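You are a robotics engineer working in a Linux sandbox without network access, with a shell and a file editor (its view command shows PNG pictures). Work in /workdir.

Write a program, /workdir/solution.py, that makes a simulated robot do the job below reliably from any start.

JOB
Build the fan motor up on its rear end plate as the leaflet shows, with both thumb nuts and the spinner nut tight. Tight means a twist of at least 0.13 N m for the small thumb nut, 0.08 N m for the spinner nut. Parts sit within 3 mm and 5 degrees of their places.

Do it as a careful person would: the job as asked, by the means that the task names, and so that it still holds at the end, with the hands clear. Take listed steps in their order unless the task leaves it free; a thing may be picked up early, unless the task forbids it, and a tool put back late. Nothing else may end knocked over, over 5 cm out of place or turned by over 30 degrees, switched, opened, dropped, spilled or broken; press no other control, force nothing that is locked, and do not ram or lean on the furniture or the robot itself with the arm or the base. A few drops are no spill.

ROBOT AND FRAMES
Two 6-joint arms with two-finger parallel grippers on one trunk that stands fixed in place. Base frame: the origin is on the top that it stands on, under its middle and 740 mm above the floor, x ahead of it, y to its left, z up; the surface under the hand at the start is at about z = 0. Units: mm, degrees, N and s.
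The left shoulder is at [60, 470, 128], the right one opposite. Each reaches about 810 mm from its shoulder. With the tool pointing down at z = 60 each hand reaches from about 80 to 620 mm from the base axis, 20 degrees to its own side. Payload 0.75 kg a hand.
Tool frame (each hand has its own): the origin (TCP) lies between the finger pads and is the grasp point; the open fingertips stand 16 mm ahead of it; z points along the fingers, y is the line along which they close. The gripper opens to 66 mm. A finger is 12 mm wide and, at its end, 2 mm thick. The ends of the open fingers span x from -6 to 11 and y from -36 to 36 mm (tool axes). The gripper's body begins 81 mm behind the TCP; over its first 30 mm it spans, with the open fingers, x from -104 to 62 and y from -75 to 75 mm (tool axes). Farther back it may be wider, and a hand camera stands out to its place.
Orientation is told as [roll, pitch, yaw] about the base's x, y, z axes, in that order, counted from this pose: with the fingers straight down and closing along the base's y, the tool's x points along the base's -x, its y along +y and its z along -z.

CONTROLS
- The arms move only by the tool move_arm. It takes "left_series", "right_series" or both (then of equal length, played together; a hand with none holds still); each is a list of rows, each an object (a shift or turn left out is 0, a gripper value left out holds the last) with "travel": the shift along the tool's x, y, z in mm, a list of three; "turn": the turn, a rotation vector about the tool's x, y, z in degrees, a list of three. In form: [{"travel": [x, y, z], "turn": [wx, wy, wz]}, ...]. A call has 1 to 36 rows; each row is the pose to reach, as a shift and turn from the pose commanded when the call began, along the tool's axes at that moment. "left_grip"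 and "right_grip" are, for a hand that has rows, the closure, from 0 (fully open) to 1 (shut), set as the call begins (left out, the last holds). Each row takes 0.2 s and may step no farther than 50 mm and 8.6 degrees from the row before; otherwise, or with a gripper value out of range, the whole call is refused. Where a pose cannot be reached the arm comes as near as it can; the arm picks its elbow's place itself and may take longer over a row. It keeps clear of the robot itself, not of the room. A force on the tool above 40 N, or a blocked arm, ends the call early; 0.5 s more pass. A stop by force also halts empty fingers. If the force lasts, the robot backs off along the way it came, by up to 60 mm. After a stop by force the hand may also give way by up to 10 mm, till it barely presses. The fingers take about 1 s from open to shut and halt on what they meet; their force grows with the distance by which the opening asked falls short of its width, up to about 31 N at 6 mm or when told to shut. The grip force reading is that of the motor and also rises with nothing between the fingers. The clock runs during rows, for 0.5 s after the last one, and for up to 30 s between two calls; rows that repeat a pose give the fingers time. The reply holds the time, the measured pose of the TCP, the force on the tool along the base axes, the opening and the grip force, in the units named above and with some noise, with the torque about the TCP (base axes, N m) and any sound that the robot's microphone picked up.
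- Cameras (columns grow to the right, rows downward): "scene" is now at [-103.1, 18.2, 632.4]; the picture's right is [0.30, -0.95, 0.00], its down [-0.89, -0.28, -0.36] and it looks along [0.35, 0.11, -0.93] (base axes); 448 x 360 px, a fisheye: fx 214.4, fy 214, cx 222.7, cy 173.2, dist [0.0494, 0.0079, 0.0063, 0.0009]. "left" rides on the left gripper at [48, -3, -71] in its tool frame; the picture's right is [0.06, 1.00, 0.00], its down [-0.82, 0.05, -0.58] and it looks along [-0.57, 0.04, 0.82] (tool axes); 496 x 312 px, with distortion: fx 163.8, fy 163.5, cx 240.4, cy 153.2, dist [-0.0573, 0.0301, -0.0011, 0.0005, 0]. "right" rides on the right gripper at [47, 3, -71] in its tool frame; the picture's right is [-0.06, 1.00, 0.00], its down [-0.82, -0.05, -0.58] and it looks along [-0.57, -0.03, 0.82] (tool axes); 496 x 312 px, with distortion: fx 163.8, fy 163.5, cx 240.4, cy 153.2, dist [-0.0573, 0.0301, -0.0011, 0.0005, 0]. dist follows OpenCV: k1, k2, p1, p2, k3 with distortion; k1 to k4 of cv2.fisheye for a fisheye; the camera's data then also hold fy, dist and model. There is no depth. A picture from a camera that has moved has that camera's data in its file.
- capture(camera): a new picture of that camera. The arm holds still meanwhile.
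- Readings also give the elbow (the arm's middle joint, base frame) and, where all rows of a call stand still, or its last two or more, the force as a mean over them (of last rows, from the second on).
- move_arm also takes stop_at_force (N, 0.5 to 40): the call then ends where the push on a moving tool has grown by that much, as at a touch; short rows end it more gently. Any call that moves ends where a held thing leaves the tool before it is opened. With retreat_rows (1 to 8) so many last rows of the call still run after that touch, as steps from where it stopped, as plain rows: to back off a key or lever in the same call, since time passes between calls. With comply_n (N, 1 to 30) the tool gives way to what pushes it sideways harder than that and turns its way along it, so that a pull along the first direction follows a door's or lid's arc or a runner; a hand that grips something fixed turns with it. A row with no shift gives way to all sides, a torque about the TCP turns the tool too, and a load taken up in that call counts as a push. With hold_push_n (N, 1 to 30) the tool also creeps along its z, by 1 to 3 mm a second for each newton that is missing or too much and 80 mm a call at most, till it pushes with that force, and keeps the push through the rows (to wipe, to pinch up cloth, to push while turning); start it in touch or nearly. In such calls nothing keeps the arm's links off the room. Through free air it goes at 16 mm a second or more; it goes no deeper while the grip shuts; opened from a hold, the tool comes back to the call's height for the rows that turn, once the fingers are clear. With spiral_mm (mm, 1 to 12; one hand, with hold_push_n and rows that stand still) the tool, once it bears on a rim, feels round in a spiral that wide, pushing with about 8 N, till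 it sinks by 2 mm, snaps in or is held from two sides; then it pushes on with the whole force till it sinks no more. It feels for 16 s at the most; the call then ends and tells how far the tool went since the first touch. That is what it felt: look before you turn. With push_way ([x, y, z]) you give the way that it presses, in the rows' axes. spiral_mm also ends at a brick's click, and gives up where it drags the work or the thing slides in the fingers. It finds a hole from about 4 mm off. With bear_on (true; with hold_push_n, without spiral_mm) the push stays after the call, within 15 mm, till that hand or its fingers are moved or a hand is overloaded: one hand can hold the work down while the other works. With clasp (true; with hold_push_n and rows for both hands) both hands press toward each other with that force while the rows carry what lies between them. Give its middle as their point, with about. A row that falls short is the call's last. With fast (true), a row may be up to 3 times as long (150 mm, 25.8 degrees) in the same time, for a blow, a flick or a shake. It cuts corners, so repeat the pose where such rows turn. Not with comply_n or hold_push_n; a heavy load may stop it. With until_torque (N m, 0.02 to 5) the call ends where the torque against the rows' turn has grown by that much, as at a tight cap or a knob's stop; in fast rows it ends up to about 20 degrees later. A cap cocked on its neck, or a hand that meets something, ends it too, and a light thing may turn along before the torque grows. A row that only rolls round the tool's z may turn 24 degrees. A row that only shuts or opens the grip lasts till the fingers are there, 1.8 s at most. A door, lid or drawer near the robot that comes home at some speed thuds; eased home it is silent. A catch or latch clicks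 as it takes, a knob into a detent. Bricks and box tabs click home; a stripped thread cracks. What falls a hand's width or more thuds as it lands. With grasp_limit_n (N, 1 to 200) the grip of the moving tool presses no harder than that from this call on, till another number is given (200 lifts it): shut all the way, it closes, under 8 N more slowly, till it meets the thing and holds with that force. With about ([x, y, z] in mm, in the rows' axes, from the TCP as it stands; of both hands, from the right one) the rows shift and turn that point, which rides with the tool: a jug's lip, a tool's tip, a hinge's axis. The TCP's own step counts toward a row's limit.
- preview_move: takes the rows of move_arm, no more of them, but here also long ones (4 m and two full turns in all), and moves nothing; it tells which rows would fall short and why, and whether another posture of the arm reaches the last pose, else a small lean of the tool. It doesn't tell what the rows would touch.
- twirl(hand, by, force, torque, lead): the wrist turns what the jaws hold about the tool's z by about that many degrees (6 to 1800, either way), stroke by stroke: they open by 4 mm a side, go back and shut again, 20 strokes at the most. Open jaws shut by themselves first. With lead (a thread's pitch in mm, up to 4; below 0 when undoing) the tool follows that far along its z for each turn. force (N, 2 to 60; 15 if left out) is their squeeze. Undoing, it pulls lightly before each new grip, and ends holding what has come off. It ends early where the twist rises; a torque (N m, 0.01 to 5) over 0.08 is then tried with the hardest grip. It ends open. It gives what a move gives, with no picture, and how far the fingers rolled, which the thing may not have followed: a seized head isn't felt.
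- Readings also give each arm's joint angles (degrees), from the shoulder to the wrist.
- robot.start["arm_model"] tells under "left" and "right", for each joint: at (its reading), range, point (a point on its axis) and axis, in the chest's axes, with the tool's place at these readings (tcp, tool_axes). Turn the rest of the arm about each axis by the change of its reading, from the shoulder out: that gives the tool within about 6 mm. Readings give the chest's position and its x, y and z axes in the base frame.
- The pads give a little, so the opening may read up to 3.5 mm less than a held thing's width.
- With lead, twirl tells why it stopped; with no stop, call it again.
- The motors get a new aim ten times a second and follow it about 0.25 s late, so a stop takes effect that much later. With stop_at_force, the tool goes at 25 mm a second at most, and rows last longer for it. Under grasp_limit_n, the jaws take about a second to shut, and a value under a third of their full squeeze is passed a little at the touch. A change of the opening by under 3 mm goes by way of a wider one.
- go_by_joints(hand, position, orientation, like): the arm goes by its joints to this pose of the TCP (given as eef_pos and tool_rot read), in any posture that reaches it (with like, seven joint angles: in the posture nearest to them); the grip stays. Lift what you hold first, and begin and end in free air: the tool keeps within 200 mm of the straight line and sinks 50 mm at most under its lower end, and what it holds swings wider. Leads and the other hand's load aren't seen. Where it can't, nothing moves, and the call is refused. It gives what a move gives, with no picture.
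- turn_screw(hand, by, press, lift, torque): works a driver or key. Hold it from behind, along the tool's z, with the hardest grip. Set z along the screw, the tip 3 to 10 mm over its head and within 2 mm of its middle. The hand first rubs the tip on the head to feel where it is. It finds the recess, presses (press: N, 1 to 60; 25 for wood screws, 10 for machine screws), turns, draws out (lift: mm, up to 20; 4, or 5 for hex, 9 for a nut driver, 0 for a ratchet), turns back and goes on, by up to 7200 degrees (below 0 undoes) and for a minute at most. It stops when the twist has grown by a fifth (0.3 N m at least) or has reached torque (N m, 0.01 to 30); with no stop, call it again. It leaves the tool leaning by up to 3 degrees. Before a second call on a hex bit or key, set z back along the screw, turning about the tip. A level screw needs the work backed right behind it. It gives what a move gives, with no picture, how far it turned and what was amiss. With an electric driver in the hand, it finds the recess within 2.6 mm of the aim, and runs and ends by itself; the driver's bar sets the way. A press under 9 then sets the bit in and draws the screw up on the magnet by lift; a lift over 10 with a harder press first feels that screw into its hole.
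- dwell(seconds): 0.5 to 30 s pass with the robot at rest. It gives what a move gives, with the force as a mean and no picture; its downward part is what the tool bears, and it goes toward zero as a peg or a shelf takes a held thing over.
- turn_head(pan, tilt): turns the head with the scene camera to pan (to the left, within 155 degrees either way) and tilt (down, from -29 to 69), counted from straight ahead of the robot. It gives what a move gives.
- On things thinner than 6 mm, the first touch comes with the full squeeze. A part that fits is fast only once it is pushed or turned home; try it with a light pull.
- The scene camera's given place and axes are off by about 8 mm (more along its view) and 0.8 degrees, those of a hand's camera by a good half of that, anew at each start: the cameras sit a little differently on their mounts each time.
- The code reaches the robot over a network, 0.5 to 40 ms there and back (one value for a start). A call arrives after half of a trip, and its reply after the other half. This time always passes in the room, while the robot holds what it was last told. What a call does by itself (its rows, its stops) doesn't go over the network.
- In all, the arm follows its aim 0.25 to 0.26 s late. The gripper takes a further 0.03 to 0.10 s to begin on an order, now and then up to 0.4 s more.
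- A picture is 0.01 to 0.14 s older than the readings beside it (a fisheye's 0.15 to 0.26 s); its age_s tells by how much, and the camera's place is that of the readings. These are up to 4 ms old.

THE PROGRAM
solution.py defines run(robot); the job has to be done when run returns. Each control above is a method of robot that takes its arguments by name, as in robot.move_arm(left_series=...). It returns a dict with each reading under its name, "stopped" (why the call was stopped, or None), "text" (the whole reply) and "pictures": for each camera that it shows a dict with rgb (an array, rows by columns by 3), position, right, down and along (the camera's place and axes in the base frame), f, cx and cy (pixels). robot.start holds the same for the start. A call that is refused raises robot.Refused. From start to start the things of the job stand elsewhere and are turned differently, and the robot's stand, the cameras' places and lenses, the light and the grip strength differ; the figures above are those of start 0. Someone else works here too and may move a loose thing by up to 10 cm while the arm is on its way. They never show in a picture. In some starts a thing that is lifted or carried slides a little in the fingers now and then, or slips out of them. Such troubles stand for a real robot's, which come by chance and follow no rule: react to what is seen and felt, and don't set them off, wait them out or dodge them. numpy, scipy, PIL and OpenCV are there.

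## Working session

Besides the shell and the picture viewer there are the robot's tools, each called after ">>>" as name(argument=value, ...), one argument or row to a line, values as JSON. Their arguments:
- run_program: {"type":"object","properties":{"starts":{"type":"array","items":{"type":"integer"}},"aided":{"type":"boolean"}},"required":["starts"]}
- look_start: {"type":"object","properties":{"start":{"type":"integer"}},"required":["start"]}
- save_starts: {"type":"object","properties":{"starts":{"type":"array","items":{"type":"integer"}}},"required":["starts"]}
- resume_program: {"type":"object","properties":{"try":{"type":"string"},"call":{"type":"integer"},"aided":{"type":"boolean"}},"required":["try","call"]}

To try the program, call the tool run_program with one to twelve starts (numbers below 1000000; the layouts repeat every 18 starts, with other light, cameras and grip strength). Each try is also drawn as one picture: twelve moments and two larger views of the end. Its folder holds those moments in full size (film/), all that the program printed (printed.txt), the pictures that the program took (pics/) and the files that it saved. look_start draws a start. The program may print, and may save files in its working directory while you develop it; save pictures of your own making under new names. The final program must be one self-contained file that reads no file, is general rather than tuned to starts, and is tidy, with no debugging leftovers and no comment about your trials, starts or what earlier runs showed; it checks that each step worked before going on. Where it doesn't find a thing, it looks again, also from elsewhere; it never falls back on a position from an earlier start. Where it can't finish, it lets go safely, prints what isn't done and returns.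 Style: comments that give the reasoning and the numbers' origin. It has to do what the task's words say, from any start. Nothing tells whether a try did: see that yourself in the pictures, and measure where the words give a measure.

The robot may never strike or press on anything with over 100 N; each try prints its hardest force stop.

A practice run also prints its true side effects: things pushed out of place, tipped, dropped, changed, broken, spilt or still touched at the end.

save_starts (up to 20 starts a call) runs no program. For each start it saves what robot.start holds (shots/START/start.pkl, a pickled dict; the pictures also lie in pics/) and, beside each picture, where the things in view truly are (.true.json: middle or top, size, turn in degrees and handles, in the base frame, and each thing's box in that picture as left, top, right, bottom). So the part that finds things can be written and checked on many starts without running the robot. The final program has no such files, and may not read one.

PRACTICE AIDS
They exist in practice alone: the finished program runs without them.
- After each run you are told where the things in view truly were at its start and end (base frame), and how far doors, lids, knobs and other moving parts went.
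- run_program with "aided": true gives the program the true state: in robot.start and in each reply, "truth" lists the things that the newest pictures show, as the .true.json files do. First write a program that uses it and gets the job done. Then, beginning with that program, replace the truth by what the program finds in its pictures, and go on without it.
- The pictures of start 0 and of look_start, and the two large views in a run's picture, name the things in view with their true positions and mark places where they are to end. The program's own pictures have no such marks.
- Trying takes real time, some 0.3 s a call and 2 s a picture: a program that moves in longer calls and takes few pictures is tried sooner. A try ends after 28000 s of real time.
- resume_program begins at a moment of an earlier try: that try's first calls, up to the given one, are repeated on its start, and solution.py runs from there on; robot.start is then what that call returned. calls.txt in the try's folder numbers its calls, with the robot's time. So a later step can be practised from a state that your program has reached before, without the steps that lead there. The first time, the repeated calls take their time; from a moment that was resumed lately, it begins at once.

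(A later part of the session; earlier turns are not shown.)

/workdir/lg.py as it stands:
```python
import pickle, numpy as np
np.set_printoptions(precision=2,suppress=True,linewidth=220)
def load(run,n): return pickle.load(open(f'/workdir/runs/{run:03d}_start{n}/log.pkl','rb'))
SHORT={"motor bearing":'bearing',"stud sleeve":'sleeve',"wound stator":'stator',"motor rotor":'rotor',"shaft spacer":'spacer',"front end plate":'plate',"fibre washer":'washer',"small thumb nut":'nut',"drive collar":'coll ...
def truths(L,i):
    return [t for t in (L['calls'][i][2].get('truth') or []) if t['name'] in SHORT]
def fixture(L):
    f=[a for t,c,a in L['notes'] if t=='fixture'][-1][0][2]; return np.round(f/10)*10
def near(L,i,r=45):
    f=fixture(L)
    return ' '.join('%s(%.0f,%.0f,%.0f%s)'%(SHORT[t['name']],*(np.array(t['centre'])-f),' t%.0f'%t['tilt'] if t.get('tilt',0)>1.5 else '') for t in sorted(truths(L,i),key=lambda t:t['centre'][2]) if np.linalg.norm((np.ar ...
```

```bash
cd /workdir && cat src/h_arm.py src/g_parts.py
```

```text
# ---------------------------------------------------------------------- arms

# Friction holds each joint back by about this much (degrees) on its way.
SLACK = np.array([0.27, 0.55, 0.45, 0.3, 0.12, 0.27])
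STRAIGHTEST = 26.0          # the elbow's reading; at 11 degrees the arm is stretched out


class Trouble(Exception):
    """A step did not work."""


class Arm:
    """Moves one arm by the true pose of its fingertips, making up for friction and sag."""

    def __init__(self, robot, side):
        self.robot, self.side, self.errors = robot, side, Errors(side)
        self.lead = np.zeros(6)         # how far each joint's command is ahead of the joint
        self.held = None                # the thing in the fingers, told in the frame of their tips
        self.gripped = None             # the same, as it was when they closed on it
        self.read(robot.start)

    def read(self, reply):
        roll, pitch, yaw = reply[self.side + "_tool_rot"]
        self.q = inverse(self.side, np.array(reply[self.side + "_eef_pos"]), tool_axes(yaw, pitch, roll))
        position, self.axes = self.errors.tool(self.q)
        self.tip = position + self.axes @ TIP
        self.opening = reply[self.side + "_grip_width"]
        self.reply = reply
        return reply

    def joints(self, tip, axes):
        return self.errors.joints(tip - axes @ TIP, axes)

    def at_ease(self, q):
        """Whether the elbow is neither stretched out nor folded onto the arm's foot, and stays over the table.

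        A wall may stand beside its left edge, so the left upper arm (300 mm) may lean 60 mm that way."""
        return STRAIGHTEST < q[2] < 146 and (self.side == "right" or np.prod(np.sin(np.radians(q[:2]))) > -0.2)

    def reaches(self, tip, axes):
        """Whether the pose can be had at ease, with the wrist clear of its stops."""
        q = self.joints(tip, axes)
        return self.at_ease(q) and abs(q[3]) < 80 and 15 < q[4] < 122 and abs(q[5]) < 165

    def leaned(self, tip, axes):
        """These axes, leaning to or from the shoulder as far as it takes to be at ease at the point."""
        outward = (tip - shoulder(self.side)) * [1, 1, 0]
        hinge = np.cross(outward, UP) / np.linalg.norm(outward)
        choices = (turn(angle * hinge) @ axes for angle in sorted(range(-42, 43, 2), key=abs))
        return next((choice for choice in choices if self.at_ease(self.joints(tip, choice))), axes)

    def draw_in(self):
        """An arm that is stretched out cannot be steered along lines, so it is bent by its joints."""
        if self.q[2] < STRAIGHTEST:
            position, axes = forward(self.side, self.q)
            inward = (shoulder(self.side) - position) * [1, 1, 0]
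            position = position + 80 * inward / np.linalg.norm(inward)
            like = np.insert(inverse(self.side, position, axes), 2, 0)
            self.read(self.robot.go_by_joints(hand=self.side, position=position.tolist(), like=like.tolist(),
                                              orientation=list(self.reply[self.side + "_tool_rot"])))
            self.lead = np.zeros(6)

    def command(self, q, lead):
        """The commanded pose that leaves the joints at q; the shoulder and elbow sag by half a degree."""
        return forward(self.side, q + lead - np.array([0, 0.45, 0.45, 0, 0, 0]) * gravity(self.side, q))

    def rows(self, poses):
        start, start_axes = self.command(self.q, self.lead)
        rows = [np.zeros(6)]
        for position, axes in poses:
            row = np.r_[(position - start) @ start_axes, turn_between(start_axes, axes) @ start_axes]
            # A row may step 50 mm and 8.6 degrees at most.
            far = np.linalg.norm(row[:3] - rows[-1][:3]) / 49
            wide = np.linalg.norm(turn_between(turn(rows[-1][3:]), turn(row[3:]))) / 8.4
            rows += list(np.linspace(rows[-1], row, int(max(far, wide)) + 2)[1:])
        return [{"travel": row[:3].tolist(), "turn": row[3:].tolist()} for row in rows[1:]]

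    def send(self, rows, opening=None, **options):
        options[self.side + "_series"] = rows
        if opening is not None:
            options[self.side + "_grip"] = float(np.clip(1 - opening / FULL_OPENING, 0, 1))
        self.read(self.robot.move_arm(**options))
        if self.reply["stopped"]:
            self.lead = np.zeros(6)     # a stop sets the command to where the arm is
            raise Trouble(self.reply["stopped"])

    def follow(self, path, **options):
        """Goes through a list of joint angles, each joint's command leading by its friction."""
        # 26 rows turn by less than half a circle, so their rotation vectors do not flip.
        for first in range(0, len(path), 26):
            lead, start, last, poses = self.lead, self.q, self.q, []
            for q in path[first:first + 26]:
                lead, last = np.where(abs(q - last) > 0.03, np.sign(q - last) * SLACK, lead), q
                poses.append(self.command(q, lead))
            self.send(self.rows(poses), **options)
            # Where a joint stops is partly chance, so only half of its miss is put down to the command.
            blame = np.where(abs(last - start) > 0.3, 0.5, 0)
            self.lead = np.clip(lead - (1 - blame) * (self.q - last), -2 * SLACK, 2 * SLACK)

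    def path(self, poses, step=35.0):
        """Joint angles along straight lines through the poses (tip, axes), a row apart."""
        path, tip, axes = [], self.tip, self.axes
        for next_tip, next_axes in poses:
            turning = turn_between(axes, next_axes)
            if abs(turning[2]) > 60:
                # The wrist has stops, so a wide turn goes the way that its joint can.
                rolled = (self.joints(next_tip, next_axes) - self.joints(tip, axes))[5] * SIGN[self.side]
                if rolled * turning[2] < 0:
                    turning = turning * (1 - 360 / np.linalg.norm(turning))
            count = int(max(1, np.ceil(np.linalg.norm(next_tip - tip) / step), np.ceil(np.linalg.norm(turning) / 6.5)))
            for part in np.arange(1, count + 1) / count:
                point = tip + (next_tip - tip) * part
                path.append(self.joints(point, self.leaned(point, turn(turning * part) @ axes)))
            tip, axes = next_tip, next_axes
        return path

    def go(self, *poses, step=35.0, rest=1, **options):
        path = self.path(poses, step)
        self.follow(path + path[-1:] * rest, **options)
        if np.linalg.norm(self.tip - poses[-1][0]) > 15:
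            self.lead = np.zeros(6)
            raise Trouble(f"the {self.side} hand fell short of its pose")

    def rest(self, rows=2, **options):
        self.send([{"travel": [0, 0, 0]}] * rows, **options)

    def roll(self, angle, pace=23.5, wait=0, **options):
        """Turns the hand about its own axis, clockwise as seen from above, after waiting for some rows."""
        count, before = int(abs(angle) / pace) + 1, self.q
        steps = [0] * wait + [angle * i / count for i in range(1, count + 1)] + [angle]
        self.send([{"turn": [0, 0, float(step)]} for step in steps], **options)
        self.lead = np.r_[(self.lead + before - self.q)[:5], np.sign(self.q - before)[5] * SLACK[5]]

    def roll_to(self, axes, **options):
        self.roll(SIGN[self.side] * (self.q - self.joints(self.tip, axes))[5], **options)

    def twist(self, angle, limit):
        """Rolls against a resistance. Tells whether the torque grew by the limit (N m), if there is one."""
        try:
            self.roll(angle, **({"pace": 2.5, "until_torque": limit} if limit else {"pace": 21}))
        except Trouble as stop:
            return "torque grew" in str(stop)
        return False

    def borne(self):
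        """The upward force on the hand. Sinking through free air it reads 1 to 4 N, which is friction."""
        return self.reply[self.side + "_force"][2]

    def settle(self, tip, axes, tolerance=0.7, tries=5, rise=7.0):
        """Comes down onto a pose. Joints that stick cannot be nudged, so a miss means a new approach."""
        goal = self.joints(tip, axes)
        above = self.joints(tip + rise * UP, axes)
        way = np.r_[1, 1, 1, 1, np.sign(goal - above)[4], 1]
        # Joints that the descent does not move are backed off by enough to take up their slack.
        above = goal - way * np.maximum(way * (goal - above), [0.2, 0.4, 0.4, 0.6, 0.4, 0.8])
        for attempt in range(tries):
            poses = [self.command(above, -way * SLACK)] * 2
            poses += [self.command(goal + (above - goal) * left, way * SLACK) for left in (0.75, 0.5, 0.25, 0, 0)]
            self.send(self.rows(poses))
            off = self.tip - tip
            touches = off[2] > 2.5 and self.borne() > 6
            self.lead = way * SLACK - (self.q - goal) * (1 if touches else 0.5 if attempt else 0.3)
            if touches or (np.hypot(off[0], off[1]) < tolerance and abs(off[2]) < 2 * tolerance):
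                break
        return off

    def strain(self, path, lead, **options):
        """Commands joint angles that the arm may be kept from. What it falls short by stays in the lead."""
        self.send(self.rows([self.command(q, lead) for q in path]), **options)
        self.lead = path[-1] + lead - self.q

    def relax(self, **options):
        """Takes the strain off: the command goes to where the arm is, and friction keeps the arm there."""
        self.strain([self.q], np.zeros(6), **options)

    def press(self, force):
        """Strains against the fixed thing in the fingers, till the hand pushes with this force (base axes)."""
        tip, axes, way = self.tip, self.axes, np.zeros(3)
        # Level, on the line from the shoulder, the arm gives by 0.55 mm for each newton; upright by 1 mm.
        parts = [(part, give) for part, give in [(force * [1, 1, 0], 0.55), (force * UP, 1.0)] if np.linalg.norm(part) > 1]
        missing = [1.0] * len(parts)
        for _ in range(3):
            if max(missing, default=0) < 0.1:
                break
            way = way + sum(np.clip(share, -0.3, 0.3 if way.any() else 1) * give * part for share, (part, give) in zip(missing, parts))
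            self.strain(np.linspace(self.q + self.lead, self.joints(tip + way, axes), 4)[[1, 2, 3, 3, 3]], np.zeros(6))
            missing = [1 + self.reply[self.side + "_force"] @ part / (part @ part) for part, _ in parts]
            note("press", way, self.tip - tip, self.reply[self.side + "_force"], quiet=True)  #dev

    def sink(self, height, step):
        """Lowers the fingertips, step by step, to a height or till something stops them.

        The joints give by 1.2 mm for each newton, so what stops the hand is pressed with a few newtons only."""
        aim, axes, lead, extra = self.tip, self.axes, np.clip(self.lead, -SLACK, SLACK), 0
        while self.tip[2] > height + 1.5:
            before = self.tip[2]
            # Sideways the aim gives way to what guides the hand.
            aim = np.r_[(aim + self.tip)[:2] / 2, max(before - step, height - 1) - extra]
            goal = self.joints(aim, axes)
            change = goal - self.joints(aim + UP, axes)
            lead = np.where(abs(change) > 0.02, np.sign(change) * SLACK, lead)
            self.strain([goal], lead)
            note("sink", self.tip - aim, self.tip[2], self.reply[self.side + "_force"], quiet=True)  #dev
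            if before - self.tip[2] < 1.0:
                # Joints that merely stick come loose with a little more push.
                if self.borne() > 6.5 or extra > 4:
                    break
                extra += 1.5

    def tug(self):
        """Pulls upward with about 6 N. Tells whether the hand is held back."""
        self.relax()
        height, goal = self.tip[2], self.joints(self.tip + 7 * UP, self.axes)
        self.strain([goal] * 2, np.where(abs(goal - self.q) > 0.1, np.sign(goal - self.q) * SLACK, 0))
        risen = self.tip[2] - height
        note("tug", risen, self.reply[self.side + "_force"])  #dev
        self.relax()
        return risen < 3.5

    def carried(self):
        return self.held.out_of(self.tip, self.axes)

    def upright(self, axes):
        """These axes, leaning as it takes to hold the thing upright."""
        return Rotation.align_vectors(UP, axes @ self.held.axes[:, 2])[0].as_matrix() @ axes

    def pose_for(self, foot, axes):
        """The hand's pose with these axes that puts the held thing's foot at a point."""
        return foot - axes @ self.held.position, axes

    def look(self):
        picture = self.robot.capture(camera=self.side)["pictures"][self.side]
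        return View(picture, self.errors, self.q, self.opening)


# --------------------------------------------------------------------- parts

@dataclass(eq=False)
class Kind:
    """What the parts of one kind have in common. Sizes and colours are measured from pictures of them."""
    name: str
    shape: list             # solids, standing on z = 0
    rings: tuple            # a height, and the diameters of circles there that show from above
    paint: tuple            # diameter and height of a circle on which it has its colour
    colour: tuple           # logarithms of red / green, blue / green and brightness, against the table's
    colour_spread: tuple
    width: float = 0.0      # where it is gripped
    grip: float = 0.0       # the fingertips above its foot
    feet: tuple = (0.0,)    # heights at which it may lie
    square: bool = False

    @property
    def height(self):
        return max(solid.top for solid in self.shape)

    @property
    def large(self):
        return self.height > 25 or self.width > 25


def ring(width, height, bore, rings=()):
    return [Prism(width, 0, height, holes=[(0, 0, bore)], rings=rings)]


CENTRE = (0.0, 0.0)
STUDS = [(22.75, -22.75), (-22.75, 22.75)]
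VENTS = [(19.05, 19.05, 9.7), (-19.05, -19.05, 9.7)]
PLATE_LEVEL = 30.0          # the rear end plate's top above the table: the fixture's z = 0
STUD_TOP = 70.0
RAIL = 17.0                 # the wooden rests that bearings and washers lie on

FIXTURE = Kind("rear end plate",
               [Prism(58, -4, 0, corner=6.4, holes=VENTS + [(0, 0, 9.3)]), Prism(25.3, 0, 2.6, holes=[(0, 0, 21.2)]),
                Prism(73.4, -PLATE_LEVEL, -18.2, corner=4, length=111.7)]
               + [Prism(5, 0, STUD_TOP, at=stud) for stud in STUDS]
               + [Prism(8, -18.2, -18.1, at=(x, y)) for x in (-28.9, 28.9) for y in (-49, 49)],
               (3, (24, 9.3)), (36, 0), (-0.1, 0.19, 0.42), (0.06, 0.07, 0.25), feet=(PLATE_LEVEL,))
BEARING = Kind("bearing", ring(22, 7, 8, rings=(17.6, 12.2)),
               (7, (22, 12.2)), (15, 7), (-0.08, 0.17, -0.25), (0.06, 0.07, 0.3), 22, 3.5, (RAIL, 0))
SLEEVE = Kind("sleeve", ring(11.9, 16, 6.4),
              (16, (11.9, 6.4)), (9, 14), (-0.09, 0.16, 0.23), (0.06, 0.07, 0.25), 12, 5)
STATOR = Kind("stator", [Prism(58, 8, 28, corner=6.6, holes=[(*stud, 8) for stud in STUDS] + [(0, 0, 32.3)]),
                         Prism(49, 28, 34.5, holes=[(0, 0, 34.4)]), Prism(49, 0, 8, holes=[(0, 0, 34.4)])],
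              (33, (49, 34.4)), (42, 34), (0.38, -0.26, -0.36), (0.12, 0.12, 0.3), 58, 15, square=True)
ROTOR = Kind("rotor", [Prism(7, 0, 23), Prism(29, 23, 44.5), Prism(7, 44.5, 88), Prism(5.3, 88, 114.5), Prism(5.3, 114.5, 126.3)],
             (45, (30,)), (20, 45), (-0.09, 0.17, 0.1), (0.06, 0.07, 0.3), 7, 82)
SPACER = Kind("red spacer", ring(13.8, 12.5, 7.8),
              (13, (13.8, 7.8)), (10.5, 11), (0.7, 0.1, -0.33), (0.22, 0.1, 0.3), 14, 5)
PLATE = Kind("front end plate", [Prism(58, 0, 4, corner=6.4, holes=[(*stud, 6.2) for stud in STUDS] + VENTS + [(0, 0, 9.6)]),
                                 Prism(25.4, 4, 7.3, holes=[(0, 0, 9.6)])],
             (7.3, (25.4, 9.6)), (36, 4), (-0.12, 0.18, 0.38), (0.06, 0.07, 0.25), 58, -0.3, (1.7, 8.7, 16.7), square=True)
WASHER = Kind("washer", ring(14.4, 2.3, 7),
              (3, (14.4, 7)), (10.7, 2), (0.0, 0.07, -0.5), (0.1, 0.1, 0.25), 14.5, -1.5, (RAIL, 0))
NUT = Kind("thumb nut", ring(16.5, 14, 6.5),
           (13, (16.5, 6.5)), (11.5, 13), (0.02, -0.4, 0.1), (0.12, 0.16, 0.4), 16.5, 6)
COLLAR = Kind("blue collar", ring(17.8, 8.3, 6.2),
              (9, (17.8, 6.2)), (12, 8), (-0.38, 0.59, -0.03), (0.14, 0.14, 0.3), 18, 1.8)
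IMPELLER = Kind("impeller", ring(28, 21.5, 7.5) + [Blades(120, 0, 12)],
                (20, (28, 7.5)), (20, 21), (-0.75, 0.21, -0.04), (0.22, 0.1, 0.3), 28, 17)
SPINNER = Kind("spinner nut", [Prism(23.4, 0, 10), Dome(22.3, 10, 23.3)],
               (9, (23.4,)), (14, 18), (-0.05, 0.16, -0.86), (0.08, 0.08, 0.28), 23.5, 3.5)
POST = Kind("top of a stud or of the shaft", [Prism(5.5, -25, 0)], (), (), (), ())
KINDS = [FIXTURE, STATOR, IMPELLER, ROTOR, PLATE, SPINNER, BEARING, COLLAR, SPACER, NUT, WASHER, SLEEVE]


@dataclass(eq=False)
class Step:
    """One part's place on the rear end plate. Heights are those of its foot, and add up from the parts' sizes."""
    kind: Kind
    at: tuple
    seat: float         # where it ends
    entries: tuple      # where, on its way down, it meets a post or a hole
    thread: float = 0.0     # how far above its seat it rests before it is screwed down
    slack: float = 4.0      # how far above its place it may be let go, if it will not go lower
    catch: float = 1.4      # from how far aside its chamfer and the post's guide it on


SHAFT_TOP = 118.5
STEPS = [Step(BEARING, CENTRE, 0, (3,)),
         *[Step(SLEEVE, stud, 0, (STUD_TOP,)) for stud in STUDS],
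         Step(STATOR, CENTRE, 8, (STUD_TOP - 8,)),
         Step(ROTOR, CENTRE, -8.7, (19,)),
         Step(SPACER, CENTRE, 36.3, (SHAFT_TOP,)),
         Step(BEARING, CENTRE, 49, (SHAFT_TOP,)),
         *[Step(SLEEVE, stud, 36, (STUD_TOP,)) for stud in STUDS],
         Step(PLATE, CENTRE, 52, (SHAFT_TOP + 2, STUD_TOP), slack=3),
         *[Step(WASHER, stud, 56.8, (STUD_TOP + 1,), catch=0.9) for stud in STUDS],
         *[Step(NUT, stud, 59, (STUD_TOP,), 6.3) for stud in STUDS],
         Step(COLLAR, CENTRE, 79.5, (SHAFT_TOP,)),
         Step(IMPELLER, CENTRE, 88.7, (SHAFT_TOP,)),
         Step(SPINNER, CENTRE, 111, (SHAFT_TOP,), 6.0)]
```

```bash
cd /workdir && cat src/l_job.py exp/gauge.py
```

```text
# ------------------------------------------------------------------ handling

# The left hand's round over the table (x, y, z of the tips, yaw, pitch, roll); the right hand's is its mirror
# image. The tilts and turns let the pictures tell the errors of the single joints apart.
ROUND = [(260, 440, 200, 0, 0, 0), (380, 420, 190, 0, 8, 0), (380, 280, 175, 0, 0, 10), (380, 140, 190, 0, 5, -10),
         (360, 20, 175, 0, 0, 0), (270, 20, 190, 0, 10, 0), (270, 160, 175, 0, 15, 0), (270, 300, 190, 0, -12, 0),
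         (150, 250, 175, 0, 10, 0), (150, 130, 190, 0, 0, 12), (160, 20, 175, 0, 8, 0),
         (170, 60, 175, -60, 0, 0), (290, 30, 175, -90, 0, 0), (330, 150, 180, -100, 10, 0), (340, 290, 190, -90, 0, -12),
         (300, 410, 175, -120, 0, 0), (200, 240, 175, -170, 0, 0),
         (180, 130, 180, 80, 0, 0), (310, 70, 175, 70, 0, 0), (330, 230, 180, 90, 10, 0), (300, 370, 175, 90, 0, 12)]
LOOKOUTS = [(side, (x, sign * y, z), about_z(sign * yaw) @ tool_axes(0, pitch, sign * roll))
            for side, sign in SIGN.items() for x, y, z, yaw, pitch, roll in ROUND if side == "left" or y < 400]

OFF_AXIS = 2.5      # from a nut to the fingertips' middle along the hand's x, so that it lies near the wrist's axis


class Handling:
    """Finds the parts, picks them up and sets them down."""

    def __init__(self, robot):
        self.arms = {side: Arm(robot, side) for side in SIGN}
        self.left, self.right = self.arms.values()
        self.out = {self.left, self.right}      # the arms that are not parked
        self.bench = Bench()
        self.views = {}                         # the newest view from each lookout
        self.unsure = None                      # a place where the hands may have upset something
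        self.origin = None                      # the part picked up last, as it stood, and the hand's axes there

    # Ways

    def travel(self, arm, tip, axes, **options):
        """Goes up, across and down, with the other arm out of the way."""
        if arm not in self.out:
            for other in list(self.out):
                self.park(other)
            self.out.add(arm)
        height = self.bench.carry_height(arm)
        start, end = np.r_[arm.tip[:2], max(height, arm.tip[2])], np.r_[tip[:2], max(height, tip[2])]
        points = [arm.tip + 25 * UP, start, start] if arm.tip[2] < height - 25 else [start]
        poses = [(point, arm.axes) for point in points]
        if np.linalg.norm(turn_between(arm.axes, axes)) > 35 or np.linalg.norm(end - start) > 170:
            poses += [(mid_table(start), arm.axes), (mid_table(end), axes)]
        poses += [(end, axes)] + [(np.array(tip, float), axes)] * bool(tip[2] < height)
        arm.go(*[(point, arm.leaned(point, turned)) for point, turned in poses], rest=2, **options)

    def park(self, arm):
        self.travel(arm, np.array([250.0, 420 * SIGN[arm.side], 230]), tool_axes(0))
        self.out.discard(arm)

    # Looking

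    def look_from(self, numbers):
        for number in sorted(numbers):
            side, tip, axes = LOOKOUTS[number]
            # A picture serves wherever the hand has got to.
            with suppress(Trouble):
                self.travel(self.arms[side], np.array(tip, float), axes, opening=FULL_OPENING, step=42)
            self.views[number] = self.arms[side].look()
            note("survey", number, quiet=True)  #dev
        return [self.views[number] for number in numbers]

    def first_survey(self):
        """Calibrates the arms on a round of pictures, and finds the rear end plate and the parts in them."""
        bench = self.bench
        for arm in self.arms.values():
            arm.draw_in()
        self.park(self.right)
        for _ in range(2):
            views = self.look_from(range(len(LOOKOUTS)))
            calibration = Calibration(views, {side: arm.errors for side, arm in self.arms.items()})
            found = find(Patch(views, *TABLE), [FIXTURE] + bench.wanted, {}, [], [])
            if any(thing.kind is FIXTURE and merit > 0.4 for thing, merit in found.items()):
                break
        else:
            raise Trouble("the rear end plate is not to be seen")
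        calibration.add_landmarks([thing for thing, merit in found.items() if merit > 0.45 and thing.kind is not PLATE])
        for arm in self.arms.values():
            arm.read(arm.reply)
        for thing, merit in found.items():
            lean = 2 * (thing.kind is PLATE)
            thing = fit(thing, nearest_views(views, thing, 8), [5, 5, 4, lean, lean, 2], reaches=(4, 3, 2, 1.5, 1, 1))[0]
            if thing.kind is FIXTURE:
                bench.built.append(thing)
            else:
                bench.loose[levelled(thing)] = merit
        bench.note_tall(calibration.points)
        bench.note_clutter(Patch(views, *TABLE))
        note("errors", {side: arm.errors.values for side, arm in self.arms.items()}, quiet=True)  #dev
        note("found", bench.loose)  #dev
        # Close views from three sides give the plate's pose in the posture that the arm will work in.
        views, above = [], bench.built[0].at(z=115)
        self.travel(self.left, above, tool_axes(45))
        for yaw in (45, WORK_YAW, -135):
            self.left.go((above, tool_axes(yaw)), rest=2)
            views.append(self.left.look())
        note("fixture", bench.built[0])  #dev
        bench.built[0], share = fit(bench.built[0], views, [2, 2, 1, 0, 0, 1], list(bench.loose))
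        note("fixture", bench.built[0], share)  #dev
        if share < 0.3:
            raise Trouble("the rear end plate could not be measured")

    def survey(self, place=None):
        """Looks again for the loose parts round a place, or all over the table."""
        bench, numbers, corners = self.bench, list(self.views), TABLE
        if place is not None:
            spot = np.r_[place[:2], 10][None]
            numbers = sorted((number for number in numbers if self.views[number].shows(spot)[0]),
                             key=lambda number: np.linalg.norm(self.views[number].position - spot))[:9]
            # Things are moved by up to 100 mm.
            corners = place[:2] + np.array([[-130], [130]])
        patch = Patch(self.look_from(numbers), *corners)
        # What the new views would not show well stays as it is known.
        known = {thing: merit for thing, merit in bench.loose.items()
                 if (abs(thing.position[:2] - corners.mean(0)) > np.ptp(corners, axis=0) / 2 - 30).any()
                 or len(nearest_views(patch.views, thing, 3)) < 3}
        found = find(patch, bench.wanted, known, bench.built, bench.doubted)
        bench.loose = {levelled(thing): merit for thing, merit in found.items()}
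        bench.note_clutter(patch)
        note("found", place, bench.loose)  #dev

    def seek(self, things):
        """Looks for parts that are not where they were seen: nearby, or anywhere if the sightings were faint."""
        merit = max([self.bench.loose.pop(thing) for thing in things])
        self.survey(things[0].position if merit > 0.45 else None)

    def watch(self, arm):
        """Takes a picture, and makes sure that the parts in it are still where they were."""
        view = arm.look()
        gone = self.bench.missing(view)
        note("watch", gone, quiet=not gone)  #dev
        if gone:
            self.bench.doubted += gone
            self.seek(gone)
            self.bench.faint += gone
            raise Trouble(f"a {gone[0].kind.name} was not where it had been")
        return view

    def part(self, kind):
        """A loose part of a kind: of those that were seen well the nearest to the motor, as it may get in the way."""
        for _ in range(2):
            parts = [thing for thing in self.bench.loose if thing.kind is kind]
            if parts:
                return max(parts, key=lambda thing: (min(self.bench.loose[thing], 0.5),
                                                     -np.linalg.norm(thing.position - self.bench.built[0].position)))
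            self.survey()
        raise Trouble(f"no {kind.name} is to be seen")

    # Picking up and setting down

    def best_grasp(self, thing, more=()):
        """The best way for either hand to take a part, even if more things were to stand about."""
        if thing.kind.square:
            yaws = thing.yaw() + np.arange(0, 360, 90)
        elif thing.kind is WASHER and thing.position[2] > 5:
            # It is too thin to be gripped above its rail, so the fingers go down on either side of that.
            yaws = across_rail(list(self.views.values()), thing) + np.array([90, -90])
        else:
            yaws = np.arange(0, 360, 15)
        obstacles = np.vstack([self.bench.obstacles(thing)] + [other.cloud() for other in more])
        grasps = list(self.bench.grasps(self.left, thing, yaws, [0], obstacles))
        if not any(grasp.merit > 5 for grasp in grasps):
            grasps += self.bench.grasps(self.left, thing, yaws, [-24, -12, 12, 24, 32], obstacles)
            # The right hand helps if it can pass the part on, or else to bring it nearer.
            if (any(out_of_reach(spot) < 0 for spot in self.bench.spots(thing, "right")[:1])
                    or not any(grasp.room > 3 for grasp in grasps)):
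                grasps += self.bench.grasps(self.right, thing, yaws, [-24, -12, 0, 12, 24], obstacles)
        return max(grasps, key=lambda grasp: grasp.merit + 3 * min(grasp.room - 1.5, 0), default=None)

    def pick(self, thing, grasp):
        if grasp is None or grasp.room < -3:
            raise Trouble(f"the fingers have no room at the {thing.kind.name}")
        arm, axes, kind = grasp.arm, grasp.axes, thing.kind
        note("pick", thing, arm.side, "yaw %.0f lean %.0f room %.1f merit %.1f open %.0f" % (np.degrees(np.arctan2(-axes[0, 1], axes[1, 1])), np.degrees(np.arccos(min(1, -axes[2, 2]))), grasp.room, grasp.merit, grasp.opening))  #dev
        self.travel(arm, np.r_[thing.position[:2], self.bench.carry_height(arm)], axes, opening=FULL_OPENING)
        self.watch(arm)
        above = thing.at(z=kind.height + 22)
        arm.go((above, arm.leaned(above, axes)), opening=min(FULL_OPENING, kind.width + 36), rest=2)
        view, others = self.watch(arm), self.bench.things(thing)
        seen, score = search(thing, [view], 8, others=others)
        lean = 1.5 * (thing.tilt() > 1)
        seen, share = fit(seen, [view], [2, 2, 0.3, lean, lean, 3 * kind.square], others)
        note("seen", seen, seen.position - thing.position, score, share, colour_misfit(seen, [view]))  #dev
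        if score < 0.38 or share < 0.35:
            self.bench.doubted.append(thing)
            self.seek([thing])
            raise Trouble(f"the {kind.name} did not show from near")
        self.bench.tried.append((thing, axes))
        self.unsure = thing.position
        axes = seen.axes @ thing.axes.T @ axes
        tip = seen.at(z=kind.grip) + OFF_AXIS * axes[:, 0] * (kind in (NUT, SPINNER) and grasp.direct)
        # A plate that lies on other parts is gripped higher, so that they stay behind.
        tip[2] = max(tip[2] + (kind is PLATE and tip[2] > 4), 1.0 + 6 * abs(axes[2, 0]))
        above = tip + (kind.height - kind.grip + 4) * UP
        arm.go((above, arm.leaned(above, axes)), opening=grasp.opening)
        arm.settle(tip + min(kind.height - kind.grip + 3, 15) * UP, axes, 1.0)
        arm.go((tip + UP, axes), step=5)
        if kind is WASHER and seen.position[2] < 5:
            arm.sink(-4, 3)
            arm.relax()
        elif abs(arm.tip - tip).max() > 0.8:
            arm.settle(tip, axes, 0.7, tries=3, rise=5)
        arm.rest(1, opening=0)
        note("shut", arm.tip - tip, arm.opening, arm.reply[arm.side + "_grip_force"])  #dev
        del self.bench.loose[thing]
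        # The pads give, so the opening reads up to 3.5 mm less than the width.
        if not -3.5 < arm.opening - kind.width < 2:
            arm.rest(3, opening=grasp.opening)
            raise Trouble(f"the fingers did not close on the {kind.name} as they should")
        # Closing, the fingers centre it between them.
        arm.held, self.origin = seen.within(arm.tip, arm.axes), (seen, axes)
        arm.held.position[1] = 0
        arm.gripped = arm.held
        arm.go((arm.tip + 22 * UP, arm.leaned(arm.tip + 22 * UP, axes)), step=7, rest=2)
        self.examine(arm)
        self.unsure = None

    def check_grip(self, arm):
        if arm.opening < 2:
            name, self.unsure, arm.held = arm.held.kind.name, arm.carried().position, None
            raise Trouble(f"the {name} has slipped out of the fingers")

    def examine(self, arm):
        """Measures how the part sits in the fingers, and returns the picture."""
        self.check_grip(arm)
        view, gripped, kind, fits = arm.look(), arm.gripped, arm.held.kind, []
        # It is most likely as it was seen last, or as it was gripped. But it may have slid, and a long part swung.
        guesses = [(arm.held, 0)]
        for slide in [0, *np.arange(4, kind.height - kind.grip, 2)]:
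            for swing in (0, -2.5, 2.5, -5, 5) if kind is ROTOR else (0,):
                slid = Thing(kind, gripped.at(z=-slide), gripped.axes)
                guesses.append((slid.out_of(np.zeros(3), turn([0, swing, 0])), 0.05 * (slide > 0) + 0.01 * abs(swing)))
        for guess, doubt in guesses:
            guess = guess.out_of(arm.tip, arm.axes)
            spread = [0.6, 0.5, 0.75 if doubt else 0.15, 0.5, 0.7, 2 * kind.square]
            seen = fit(guess, [view], spread, frame=arm.axes)[0]
            # From the camera's side a slide down looks much like a shift across, which is the less likely.
            across = (seen.position - guess.position) @ arm.axes[:, 0]
            fits.append((rim_score(seen, view) - 0.02 * across**2 - doubt, seen))
        merit, seen = max(fits, key=lambda each: each[0])
        note("held", arm.held, seen.within(arm.tip, arm.axes).position - arm.held.position, merit, arm.opening, seen.within(arm.tip, arm.axes))  #dev
        arm.held = seen.within(arm.tip, arm.axes)
        return view

    def lower(self, arm, height):
        """Lowers the held part's foot to a height, or till it bears on something. Returns the height that it got to."""
        # A washer is so thin that a harder push would turn it in the fingers.
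        arm.sink(height + arm.tip[2] - arm.carried().position[2], 3 if arm.held.kind is WASHER else 4.5)
        self.check_grip(arm)
        return arm.carried().position[2]

    def free_spot(self, arm):
        """Where the held part can stand, and the left hand take it well: the part there and the hand's axes, or None."""
        bench, held = self.bench, arm.held
        kind, obstacles, best = held.kind, bench.obstacles(), (-np.inf, None, None)
        for spot in bench.spots(Thing(kind, arm.carried().position), arm.side)[:150]:
            for yaw in range(0, 360, 30):
                thing = Thing(kind, (*spot, min(kind.feet)), about_z(yaw))
                axes = thing.axes @ held.axes.T
                room = bench.room_at(arm, thing, axes, min(FULL_OPENING, kind.width + 12), obstacles)
                if room is not None:
                    best = max(best, (min(room, 12) - abs(arm.joints(thing.position, axes)[5]) / 120, thing, axes),
                               key=lambda option: option[0])
            if best[0] > 8:
                break
        return best[1:] if best[0] >= 0 else None

    def set_down(self, arm):
        """Stands the held part on a free spot or, if there is none, where it came from."""
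        bench, kind = self.bench, arm.held.kind
        thing, axes = self.free_spot(arm) or self.origin
        note("set down", thing)  #dev
        self.travel(arm, *arm.pose_for(thing.at(z=18), axes))
        self.examine(arm)
        axes = thing.axes @ arm.held.axes.T
        for _ in range(3):
            arm.settle(*arm.pose_for(thing.at(z=5), axes), 1.5)
            self.lower(arm, thing.position[2] - 12)
            arm.relax()
            # The rotor stands on the end of its shaft, and topples if it leans by 5 degrees.
            if arm.carried().tilt() < 1.5:
                break
        down = arm.carried()
        note("down", down)  #dev
        self.release(arm)
        above = np.r_[arm.tip[:2], kind.height + 15]
        arm.go((above, arm.leaned(above, axes)), step=12)
        thing = Thing(kind, (*down.position[:2], thing.position[2]), about_z(down.yaw()))
        bench.loose[thing] = 1.0
        return thing

    def release(self, arm, gap=11):
        arm.rest(3, opening=min(FULL_OPENING, arm.held.kind.width + gap))
        arm.held = None

    def shift(self, thing):
        """Moves a part to a free spot."""
        grasp = self.best_grasp(thing)
        self.pick(thing, grasp)
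        return self.set_down(grasp.arm)

    def recover(self):
        """After a trouble: puts down what is still held, and looks again where things may have moved.

        Tells whether it put something down."""
        holding = [arm for arm in self.arms.values() if arm.held is not None]
        for arm in holding:
            self.check_grip(arm)
            self.set_down(arm)
        if self.unsure is not None:
            self.survey(self.unsure)
            self.unsure = None
        return bool(holding)
def true_of(arm, name, near, r=12):
    ts = [t for t in arm.reply.get("truth") or [] if t["name"] == name and np.linalg.norm(np.array(t["centre"][:2]) - near[:2]) < r and t["centre"][2] > 60]
    return (*ts[0]["centre"], ts[0]["yaw"], ts[0].get("tilt", 0)) if ts else (np.nan,) * 5


def phase(job, step):
    place = job.bench.place_of(step).position
    if step.kind is NUT:
        return true_of(job.left, "small thumb nut", place)[3]
    return true_of(job.left, "spinner nut", place)[3] - true_of(job.left, "motor rotor", place)[3]


GAUGE = {}


def mount(self, step, mount=Assembly.mount):
    mount(self, step)
    if step.thread:
        if step.kind is SPINNER:
            self.left.look()
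        GAUGE[step] = {"left": 2160 - 59.5, "last": phase(self, step), "zero": phase(self, step) + 59.5, "n": 0}


def stroke(self, step, how, yaw, stroke=Assembly.stroke):
    arm, g = self.left, GAUGE.get(step)
    if g is None or "truth" not in arm.reply:
        reached = stroke(self, step, how, yaw)
        if how is not RUN_NUT:
            note("S", how.limit, np.nan, np.nan, reached, LAST)
        return reached
    before = g["left"]
    reached = stroke(self, step, how, yaw)
    now = phase(self, step)
    if not np.isfinite(now) and g["n"] < 4:
        g["n"] += 1
        arm.look()
        now = phase(self, step)
    if np.isfinite(now) and np.isfinite(g["last"]):
        g["left"] += wrap(now - g["last"] + how.sweep / 2) - how.sweep / 2
    if np.isfinite(now):
        g["last"] = now
    if how is not RUN_NUT:
        place = self.bench.built[0].position
        note("S", how.limit, before, g["left"], reached, LAST, true_of(arm, "spinner nut", place), true_of(arm, "fan impeller", place))
    return reached


LAST = {}


def twist(self, angle, limit, twist=Arm.twist):
    force, q, tip = self.reply["left_force"], self.q, self.tip
    reached = twist(self, angle, limit)
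    LAST.update(force=np.array(force), rolled=abs(self.q - q)[5], moment=self.reply["left_moment"][2], after=np.array(self.reply["left_force"]),
                grip=self.reply["left_grip_force"], opening=self.opening, stop=bool(self.reply["stopped"]), moved=self.tip - tip)
    return reached


def attempt2(self, step, attempt=Assembly.attempt):
    if NOW[0] > 2300:
        raise Trouble("dev time limit")
    attempt(self, step)


Assembly.mount, Assembly.stroke, Assembly.attempt, Arm.twist = mount, stroke, attempt2, twist
```

```bash
cd /workdir && cat t35.py t36.py exp/log.py && python t36.py 29 2 3 5 11 2>&1 | tail -40
```

```text
from lg import *
import sys
run=int(sys.argv[1])
for n in map(int,sys.argv[2:]):
    L=load(run,n); f=fixture(L); print('start',n); runs=[]
    for t,c,a in L['notes']:
        if t=='STEP' and 'nut' in a[0]: print(' ',a[0])
        if t in('on top','TROUBLE'): print('   ',c,t,a[0])
        if t!='S': continue
        d=dict(a[4])
        if a[0]==0: runs.append('%.0f(%.0f)'%(a[2],d['force'][2])); continue
        if runs: print('    run',*runs); runs=[]
        print('   ',c,a[0],'%.0f>%.0f'%(a[1],a[2]),'HIT' if a[3] else 'stop' if d['stop'] else '-','r%.0f m%.2f F%.0f/%.0f>%.0f/%.0f g%.0f o%.1f'%(d['rolled'],d['moment'],np.hypot(*d['force'][:2]),d['force'][2],np.hypot(*d['after'][:2]),d['after'][2],d['grip'],d['opening']),
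           'spi(%.0f %.0f %.0f t%.0f) imp(z%.0f t%.0f)'%(*(np.array(a[5][:3])-f),a[5][4],a[6][2],a[6][4]) if len(a)>5 and np.isfinite(a[5][0]) else '')
from lg import *
import sys
run=int(sys.argv[1])
W=lambda a:(a+180)%360-180
for n in map(int,sys.argv[2:]):
    L=load(run,n); f=fixture(L); print('start',n); 
    def Y(i):
        d={SHORT[t['name']]:t for t in truths(L,i) if np.linalg.norm((np.array(t['centre'])-f)[:2])<20}
        return np.array([d[k]['yaw'] if k in d else np.nan for k in('spinner','rotor','impeller','collar','spacer','bearing')]),d
    c0=[c for t,c,a in L['notes'] if t=='STEP'][-1]
    for i in range(c0,len(L['calls'])):
        name,args,r,_=L['calls'][i]
        if 'until_torque' in args:
            (a,d),(b,e)=Y(i-1),Y(i)
            print('  ',i,args['until_torque'],'turned spi,rot,imp,col,spa,bea',W(a-b),'spinner off',np.array(e['spinner']['centre'])-f,'t',e['rotor'].get('tilt'),e['impeller'].get('tilt'),'M',L['calls'][i-1][2]['left_moment'][2],r['left_moment'][2])
import pickle, traceback, time
np.set_printoptions(precision=2, suppress=True, linewidth=400)
LOG = {"calls": [], "notes": []}
NOW = [0]
TEXT = open("log.txt", "w")


class Logged:
    """Counts the calls and keeps their readings."""
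    def __init__(self, robot):
        self.robot, self.start, self.Refused = robot, robot.start, robot.Refused
        self.keep("start", {}, robot.start)

    def keep(self, name, args, reply):
        r = {k: v for k, v in reply.items() if k not in ("pictures", "text", "arm_model")}
        NOW[0] = reply.get("time", NOW[0])
        lines = [l for l in reply.get("text", "").split("\n") if not l.startswith(("left_", "right_", "chest", "head", "time", "left joints", "right joints", "stops so"))]
        LOG["calls"].append((name, {k: v for k, v in args.items() if not k.endswith("series")}, r, lines))
        if name == "move_arm" and any(l.strip() for l in lines) and not reply.get("stopped"):
            note("said", " | ".join(lines)[:200], quiet=not any(w in reply["text"] for w in ("sound", "heard", "crack", "thud", "click")))

    def __getattr__(self, name):
        def call(**args):
            reply = getattr(self.robot, name)(**args)
            self.keep(name, args, reply)
            return reply
        return call

    def close(self):
        pickle.dump(LOG, open("log.pkl", "wb")); TEXT.flush()


def plain(x):
    if isinstance(x, Thing): return ("thing", x.kind.name, x.position.copy(), x.axes.copy())
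    if isinstance(x, dict): return [(plain(k), plain(v)) for k, v in x.items()]
    if isinstance(x, (list, tuple)): return [plain(v) for v in x]
    return x.copy() if isinstance(x, np.ndarray) else x if isinstance(x, (str, int, float, bool, np.number, np.bool_, type(None))) else str(x)


def shown(x):
    if isinstance(x, Thing): return "%s(%.1f %.1f %.1f%s%s)" % (x.kind.name.split()[-1] if x.kind is not SPINNER else "spinner", *x.position, " y%.0f" % x.yaw() if x.kind.square or x.kind is FIXTURE else "", " t%.1f" % min(x.tilt(), 180 - x.tilt()) if 0.5 < x.tilt() < 179.5 else "")
    if isinstance(x, dict): return " ".join(shown(k) + ":" + shown(v) for k, v in x.items())
    if isinstance(x, (list, tuple)): return "[" + " ".join(map(shown, x)) + "]"
    if isinstance(x, (float, np.floating)): return "%.2f" % x
    return str(x)


def note(tag, *args, quiet=False):
    call, now = len(LOG["calls"]) - 1, NOW[0]
    LOG["notes"].append((tag, call, plain(args)))
    print("%s%d %.0fs %s" % ("." * quiet, call, now, tag), *map(shown, args), file=TEXT, flush=True)
start 2
   1260 0.05 turned spi,rot,imp,col,spa,bea [39.  2.  2.  2. nan  0.] spinner off [ -3.   5. 123.] t 3 4 M -0.01 0.08
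   1272 0.05 turned spi,rot,imp,col,spa,bea [40.  4.  3.  3. nan  0.] spinner off [ -3.   5. 123.] t 3 4 M -0.02 0.07
   1298 0.05 turned spi,rot,imp,col,spa,bea [ 7.  2.  8.  5. nan  0.] spinner off [ -3.   4. 123.] t 3 4 M 0.02 -0.08
   1311 0.16 turned spi,rot,imp,col,spa,bea [35. 29. 30. 30. nan  3.] spinner off [ -3.   5. 123.] t 3 4 M 0.04 0.18
   1321 0.16 turned spi,rot,imp,col,spa,bea [26. 25. 24. 25. nan  0.] spinner off [ -3.   5. 123.] t 3 4 M 0.04 0.18
   1331 0.16 turned spi,rot,imp,col,spa,bea [29. 29. 29. 28. nan  1.] spinner off [ -3.   5. 123.] t 3 4 M 0.01 0.19
start 3
   1076 0.05 turned spi,rot,imp,col,spa,bea [11.  1.  2. nan  1. nan] spinner off [ -3.   4. 123.] t 3 3 M 0.01 -0.09
   1087 0.16 turned spi,rot,imp,col,spa,bea [39. 25. 25. nan 10. nan] spinner off [ -4.   4. 123.] t 3 3 M -0.01 0.11
   1097 0.16 turned spi,rot,imp,col,spa,bea [36. 35. 35. nan 17. nan] spinner off [ -4.   4. 123.] t 3 4 M -0.01 0.06
   1106 0.16 turned spi,rot,imp,col,spa,bea [33. 34. 34. nan 15. nan] spinner off [ -4.   4. 123.] t 3 4 M 0.03 0.12
start 5
   1491 0.05 turned spi,rot,imp,col,spa,bea [21. 13. 12. nan nan nan] spinner off [ -3.   4. 123.] t 3 3 M 0.06 -0.03
   1501 0.16 turned spi,rot,imp,col,spa,bea [38. 31. 31. nan nan nan] spinner off [ -4.   5. 123.] t 3 3 M 0.01 0.14
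   1514 0.16 turned spi,rot,imp,col,spa,bea [40. 39. 39. nan nan nan] spinner off [ -4.   4. 123.] t 3 3 M 0.01 0.14
   1525 0.16 turned spi,rot,imp,col,spa,bea [39. 39. 39. nan nan nan] spinner off [ -4.   5. 123.] t 3 4 M 0.08 0.13
start 11
   1400 0.05 turned spi,rot,imp,col,spa,bea [13.  2.  2. nan nan nan] spinner off [-12.   4. 123.] t 3 3 M 0.07 -0.06
   1412 0.16 turned spi,rot,imp,col,spa,bea [39. 30. 31. nan nan nan] spinner off [-13.   5. 123.] t 3 4 M -0.03 0.13
   1422 0.16 turned spi,rot,imp,col,spa,bea [37. 37. 36. nan nan nan] spinner off [-13.   5. 123.] t 3 4 M 0.05 0.12
   1432 0.16 turned spi,rot,imp,col,spa,bea [39. 38. 39. nan nan nan] spinner off [-13.   5. 123.] t 3 3 M 0.06 0.1
```

```bash
cd /workdir && cat src/k_bench.py src/i_room.py && cat t45.py
```

```text
# ------------------------------------------------------------------ planning

TABLE = np.array([[-40.0, -440.0], [620.0, 600.0]])     # the corners of what the hands can reach of it
WORK_YAW = -45.0        # against the rear plate: the fingers then open across the line of studs and shaft


def mid_table(tip):
    """The nearest point where the hand can turn, clear of the mast, the leaflet and the arms' feet."""
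    return np.clip(tip, [200, -320, 0], [380, 320, 500])


def out_of_reach(places):
    """How far places lie beyond where the left hand, which builds the motor, grips with ease from above."""
    return np.linalg.norm(places - shoulder("left")[:2], axis=-1) - 550


@dataclass
class Grasp:
    arm: Arm
    axes: np.ndarray
    opening: float
    direct: bool        # whether the part can go onto the motor in this grip
    room: float
    merit: float


class Bench:
    """What is known to stand where, and the ways of the hands among it."""

    def __init__(self):
        self.wanted = [step.kind for step in STEPS]     # the kinds that are still loose
        self.loose = {}                 # the parts found of them, with their merits
        self.built = []                 # the rear end plate and the parts on it
        self.tall = np.zeros((0, 3))    # spots on high things, such as the leaflets
        self.clutter = np.zeros((0, 2))     # edges of low things, such as the wooden rests
        self.doubted = []               # sightings that did not hold from near
        self.faint = []                 # parts that were taken for gone
        self.tried = []                 # parts, with the axes of the hand that went for them

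    def place_of(self, step):
        return Thing(step.kind, self.built[0].at(*step.at, step.seat), self.built[0].axes)

    def things(self, without=None):
        return [thing for thing in self.built + list(self.loose) if thing is not without]

    def obstacles(self, without=None):
        return np.vstack([OWN_PARTS, self.tall] + [thing.cloud() for thing in self.things(without)])

    def note_tall(self, points):
        for thing in self.things():
            points = points[~covers(thing, points, 12)]
        points = points[points[:, 2] > 30]
        # A spot with no neighbours is a mismatch.
        self.tall = points[KDTree(points).query_ball_point(points, 30, return_length=True) >= 3]

    def note_clutter(self, patch):
        # The table's grain stays under 0.3.
        edges = np.max([abs(patch.edges(level)) for level in (9, RAIL, 26)], axis=0)
        points = patch.place(np.argwhere(edges[::2, ::2] > 0.4) * 2)
        for thing in self.loose:
            points = points[~covers(thing, points, 10 if thing.kind.large else 6)]
        inside = ((self.clutter >= patch.low) & (self.clutter < patch.place(patch.size))).all(1)
        self.clutter = np.vstack([self.clutter[~inside], points])

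    def missing(self, view):
        """The loose parts that a view should show well, and does not."""
        gone = []
        for thing in self.loose:
            if (np.linalg.norm(view.position - thing.position) < 320 and nearest_views([view], thing, 1)
                    and not any(alike(thing, other) for other in self.faint)):
                others = [other for other in self.things(thing) if np.linalg.norm(other.position - thing.position) < 200]
                # Parts that are there score 0.4 or more, the bare table 0.3 at most.
                if (len(thing.edges(view, others)[0]) > 0.7 * len(thing.edges(view)[0])
                        and search(thing, [view], 5, others=others)[1] < 0.33):
                    gone.append(thing)
        return gone

    def carry_height(self, arm):
        """A height at which the fingertips, and what hangs below them, pass over all parts."""
        hang = arm.held.kind.grip + 0.3 * np.ptp(arm.held.cloud()[:, 0]) / 2 if arm.held else 0
        return max([170] + [thing.position[2] + thing.kind.height + 16 + hang for thing in self.things()])

    def room_at(self, arm, thing, axes, opening, obstacles):
        """How clear the hand stays as it comes to a part and grips it; None where it cannot get there."""
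        tip, above = thing.at(z=thing.kind.grip), thing.at(z=thing.kind.height + 22)
        wrist, foot = (tip - axes[:, 2] * HAND)[:2], shoulder(arm.side)[:2]
        # The forearm, some 70 mm wide, must pass the mast, and the hand's body the low things.
        if (not arm.reaches(tip, axes) or np.linalg.norm(np.linspace(foot, wrist, 40), axis=1).min() < 78
                or (tip + BODY_CORNERS @ axes.T)[..., 2].min() < 32):
            return None
        high = np.r_[tip[:2], 180]
        poses = [(tip, opening), (tip, thing.kind.width), (above, min(FULL_OPENING, thing.kind.width + 36))]
        poses += [(point, FULL_OPENING) for point in np.linspace(high, mid_table(high), 3)]
        return min(clearance(point, arm.leaned(point, axes), width, obstacles) for point, width in poses)

    def grasps(self, arm, thing, yaws, pitches, obstacles):
        kind = thing.kind
        obstacles = obstacles[np.linalg.norm(obstacles[:, :2] - thing.position[:2], axis=1) < 280]
        clutter = self.clutter[np.linalg.norm(self.clutter - thing.position[:2], axis=1) < 60] - thing.position[:2]
        for yaw in yaws:
            for pitch in pitches:
                axes = thing.axes @ tool_axes(yaw - thing.yaw(), pitch)
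                for gap in (16, 9):
                    opening = min(FULL_OPENING, kind.width + gap)
                    room = self.room_at(arm, thing, axes, opening, obstacles)
                    if room is None:
                        break
                    along, across = abs(clutter @ about_z(yaw)[:2, :2]).T
                    under = ((along < 10) & (across > kind.width / 2) & (across < opening / 2 + 8)).sum()
                    lowest = thing.at(z=kind.grip)[2] - abs(axes[2, 1]) * opening / 2 - abs(axes[2, 0]) * 6
                    direct = arm.side == "left" and pitch == 0
                    failures = sum(alike(thing, other) and abs(axes[:, 1] @ old[:, 1]) > 0.85 for other, old in self.tried)
                    # Room counts up to 9 mm; clutter under the fingers, a detour and an odd pose count against it.
                    merit = (min(room, 9) + 0.03 * room - 0.25 * under - 0.15 * abs(pitch) - 4 * (not direct) - 2 * (gap < 16)
                             + 2 * min(lowest, 0) - abs(arm.joints(thing.position, axes)[5]) / 120 - 3 * failures)
                    yield Grasp(arm, axes, opening, direct, room, merit)
                    if room > 7:
                        break

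    def spots(self, thing, side):
        """Free places in this hand's reach. Those away from the motor and within the left hand's reach come first."""
        places = np.array([(x, y) for x in range(110, 430, 10) for y in range(-260, 400, 10)], float)
        reach = np.linalg.norm(places - shoulder(side)[:2], axis=1)
        # Nearer to the left shoulder than 285 mm, the left hand cannot take a tall part from above.
        places = places[(reach > 240) & (reach < 570) & (np.linalg.norm(places - shoulder("left")[:2], axis=1) > 285)]
        radius = np.linalg.norm(thing.cloud()[:, :2] - thing.position[:2], axis=1).max()
        room = KDTree(np.vstack([self.obstacles(thing)[:, :2], self.clutter])).query(places)[0] - radius
        near = np.maximum(0, 150 - np.linalg.norm(places - self.built[0].position[:2], axis=1))
        merit = np.minimum(room, 40) - 0.3 * near - 0.02 * np.linalg.norm(places - thing.position[:2], axis=1)
        merit -= np.where(out_of_reach(places) > 0, 60 + out_of_reach(places), 0)
        return [places[i] for i in np.argsort(-merit) if room[i] > 4]


# ---------------------------------------------------------------- clearances

def box(x, y, z):
    return np.array([(a, b, c) for a in x for b in y for c in z], float)


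# The hand's outline, counted from the middle between the fingertips. A finger (y from its pad) is
# measured from pictures; the body is as the robot's data give it.
FINGER = hull(np.array([(x, y, z) for xs, ys, z in [((-6, 6), (0, 2), 0.5), ((-18, 13), (3, 18), -35),
                                                    ((-28, 26), (5, 28), -58), ((-28, 26), (5, 28), -96)]
                        for x in xs for y in ys], float))
BODY_CORNERS = np.array([box((-30, 26), (-76, 76), (-150, -88)), box((-108, 0), (-30, 30), (-160, -94)),
                         box((20, 66), (-15, 15), (-105, -88)), box((41, 66), (-15, 15), (-105, -70)),
                         box((-40, 40), (-40, 40), (-260, -120))])
BODY = [hull(corners) for corners in BODY_CORNERS]


def clearance(tip, axes, opening, cloud):
    """How near the hand comes to a cloud of points (below 0: it would hit one)."""
    local = (cloud - tip) @ axes
    local = local[(abs(local[:, :2]) < 150).all(1) & (local[:, 2] < 40)]
    if not len(local):
        return 40.0
    mirrored = np.c_[local[:, 0], abs(local[:, 1]) - opening / 2, local[:, 2]]
    return min(40.0, *[(points @ normals.T - offsets).max(1).min()
                       for points, (normals, offsets) in [(mirrored, FINGER)] + [(local, body) for body in BODY]])


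def post(x, y, radius, top):
    return np.vstack([circle((x, y), radius, z, 10.0)[:, :3] for z in np.arange(top, 0, -15.0)])


# The robot's own mast and the feet of its arms.
OWN_PARTS = np.vstack([post(0, 0, 60, 12), post(0, 0, 45, 45), post(0, 0, 30, 450)]
                      + [post(60, y, 110, 20) for y in (-470, 470)]
                      + [post(60, y, 60, 170) for y in (-470, 470)])
exec(open('dev.py').read())
D=[d for d in pickle.load(open('exp/heldset.pkl','rb')) if d['kind'] in sys.argv[1:]]
RR={}; res=[]
def note(*a,**k): pass
class A(Arm):
    def __init__(s): pass
    def look(s): return s.v
H=Handling.__new__(Handling); arm=A(); ims=[]
for d in D:
    R=RR.setdefault((d['run'],d['n']),None) or Run(d['run'],d['n']); RR[d['run'],d['n']]=R
    arm.v=R.view(d['c']); arm.tip,arm.axes=R.tip(d['c'],d['side']); arm.opening=10; kind=BY[d['kind']]
    if d['k']==0 or arm.held.kind is not kind or not np.allclose(arm.gripped.position,d['first'][0]): arm.held=arm.gripped=Thing(kind,*d['first'])
    t0=time.time(); H.examine(arm); dt=time.time()-t0
    ch=arm.held.at(z=kind.height/2)-arm.gripped.at(z=kind.height/2); old=Thing(kind,d['held'][0]+d['change'],d['held'][1]).at(z=kind.height/2)-arm.gripped.at(z=kind.height/2)
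    res.append((d['kind'],*(ch-d['true']),*(old-d['true'])))
    tilt=arm.carried().tilt()
    if abs(ch[2]-d['true'][2])>3 or (kind is ROTOR and (tilt>2 or d['tilt']>2)): print(d['kind'],d['run'],d['n'],d['c'],d['k'],'est',ch,'true',d['true'],'tilt %.1f true %d'%(tilt,d['tilt']))
for k in sys.argv[1:]:
    r=np.array([x[1:] for x in res if x[0]==k]); print(k,len(r),'std new',r[:,:3].std(0),'old',r[:,3:].std(0),'mean',r.mean(0),'cpu %.1f'%dt)
```

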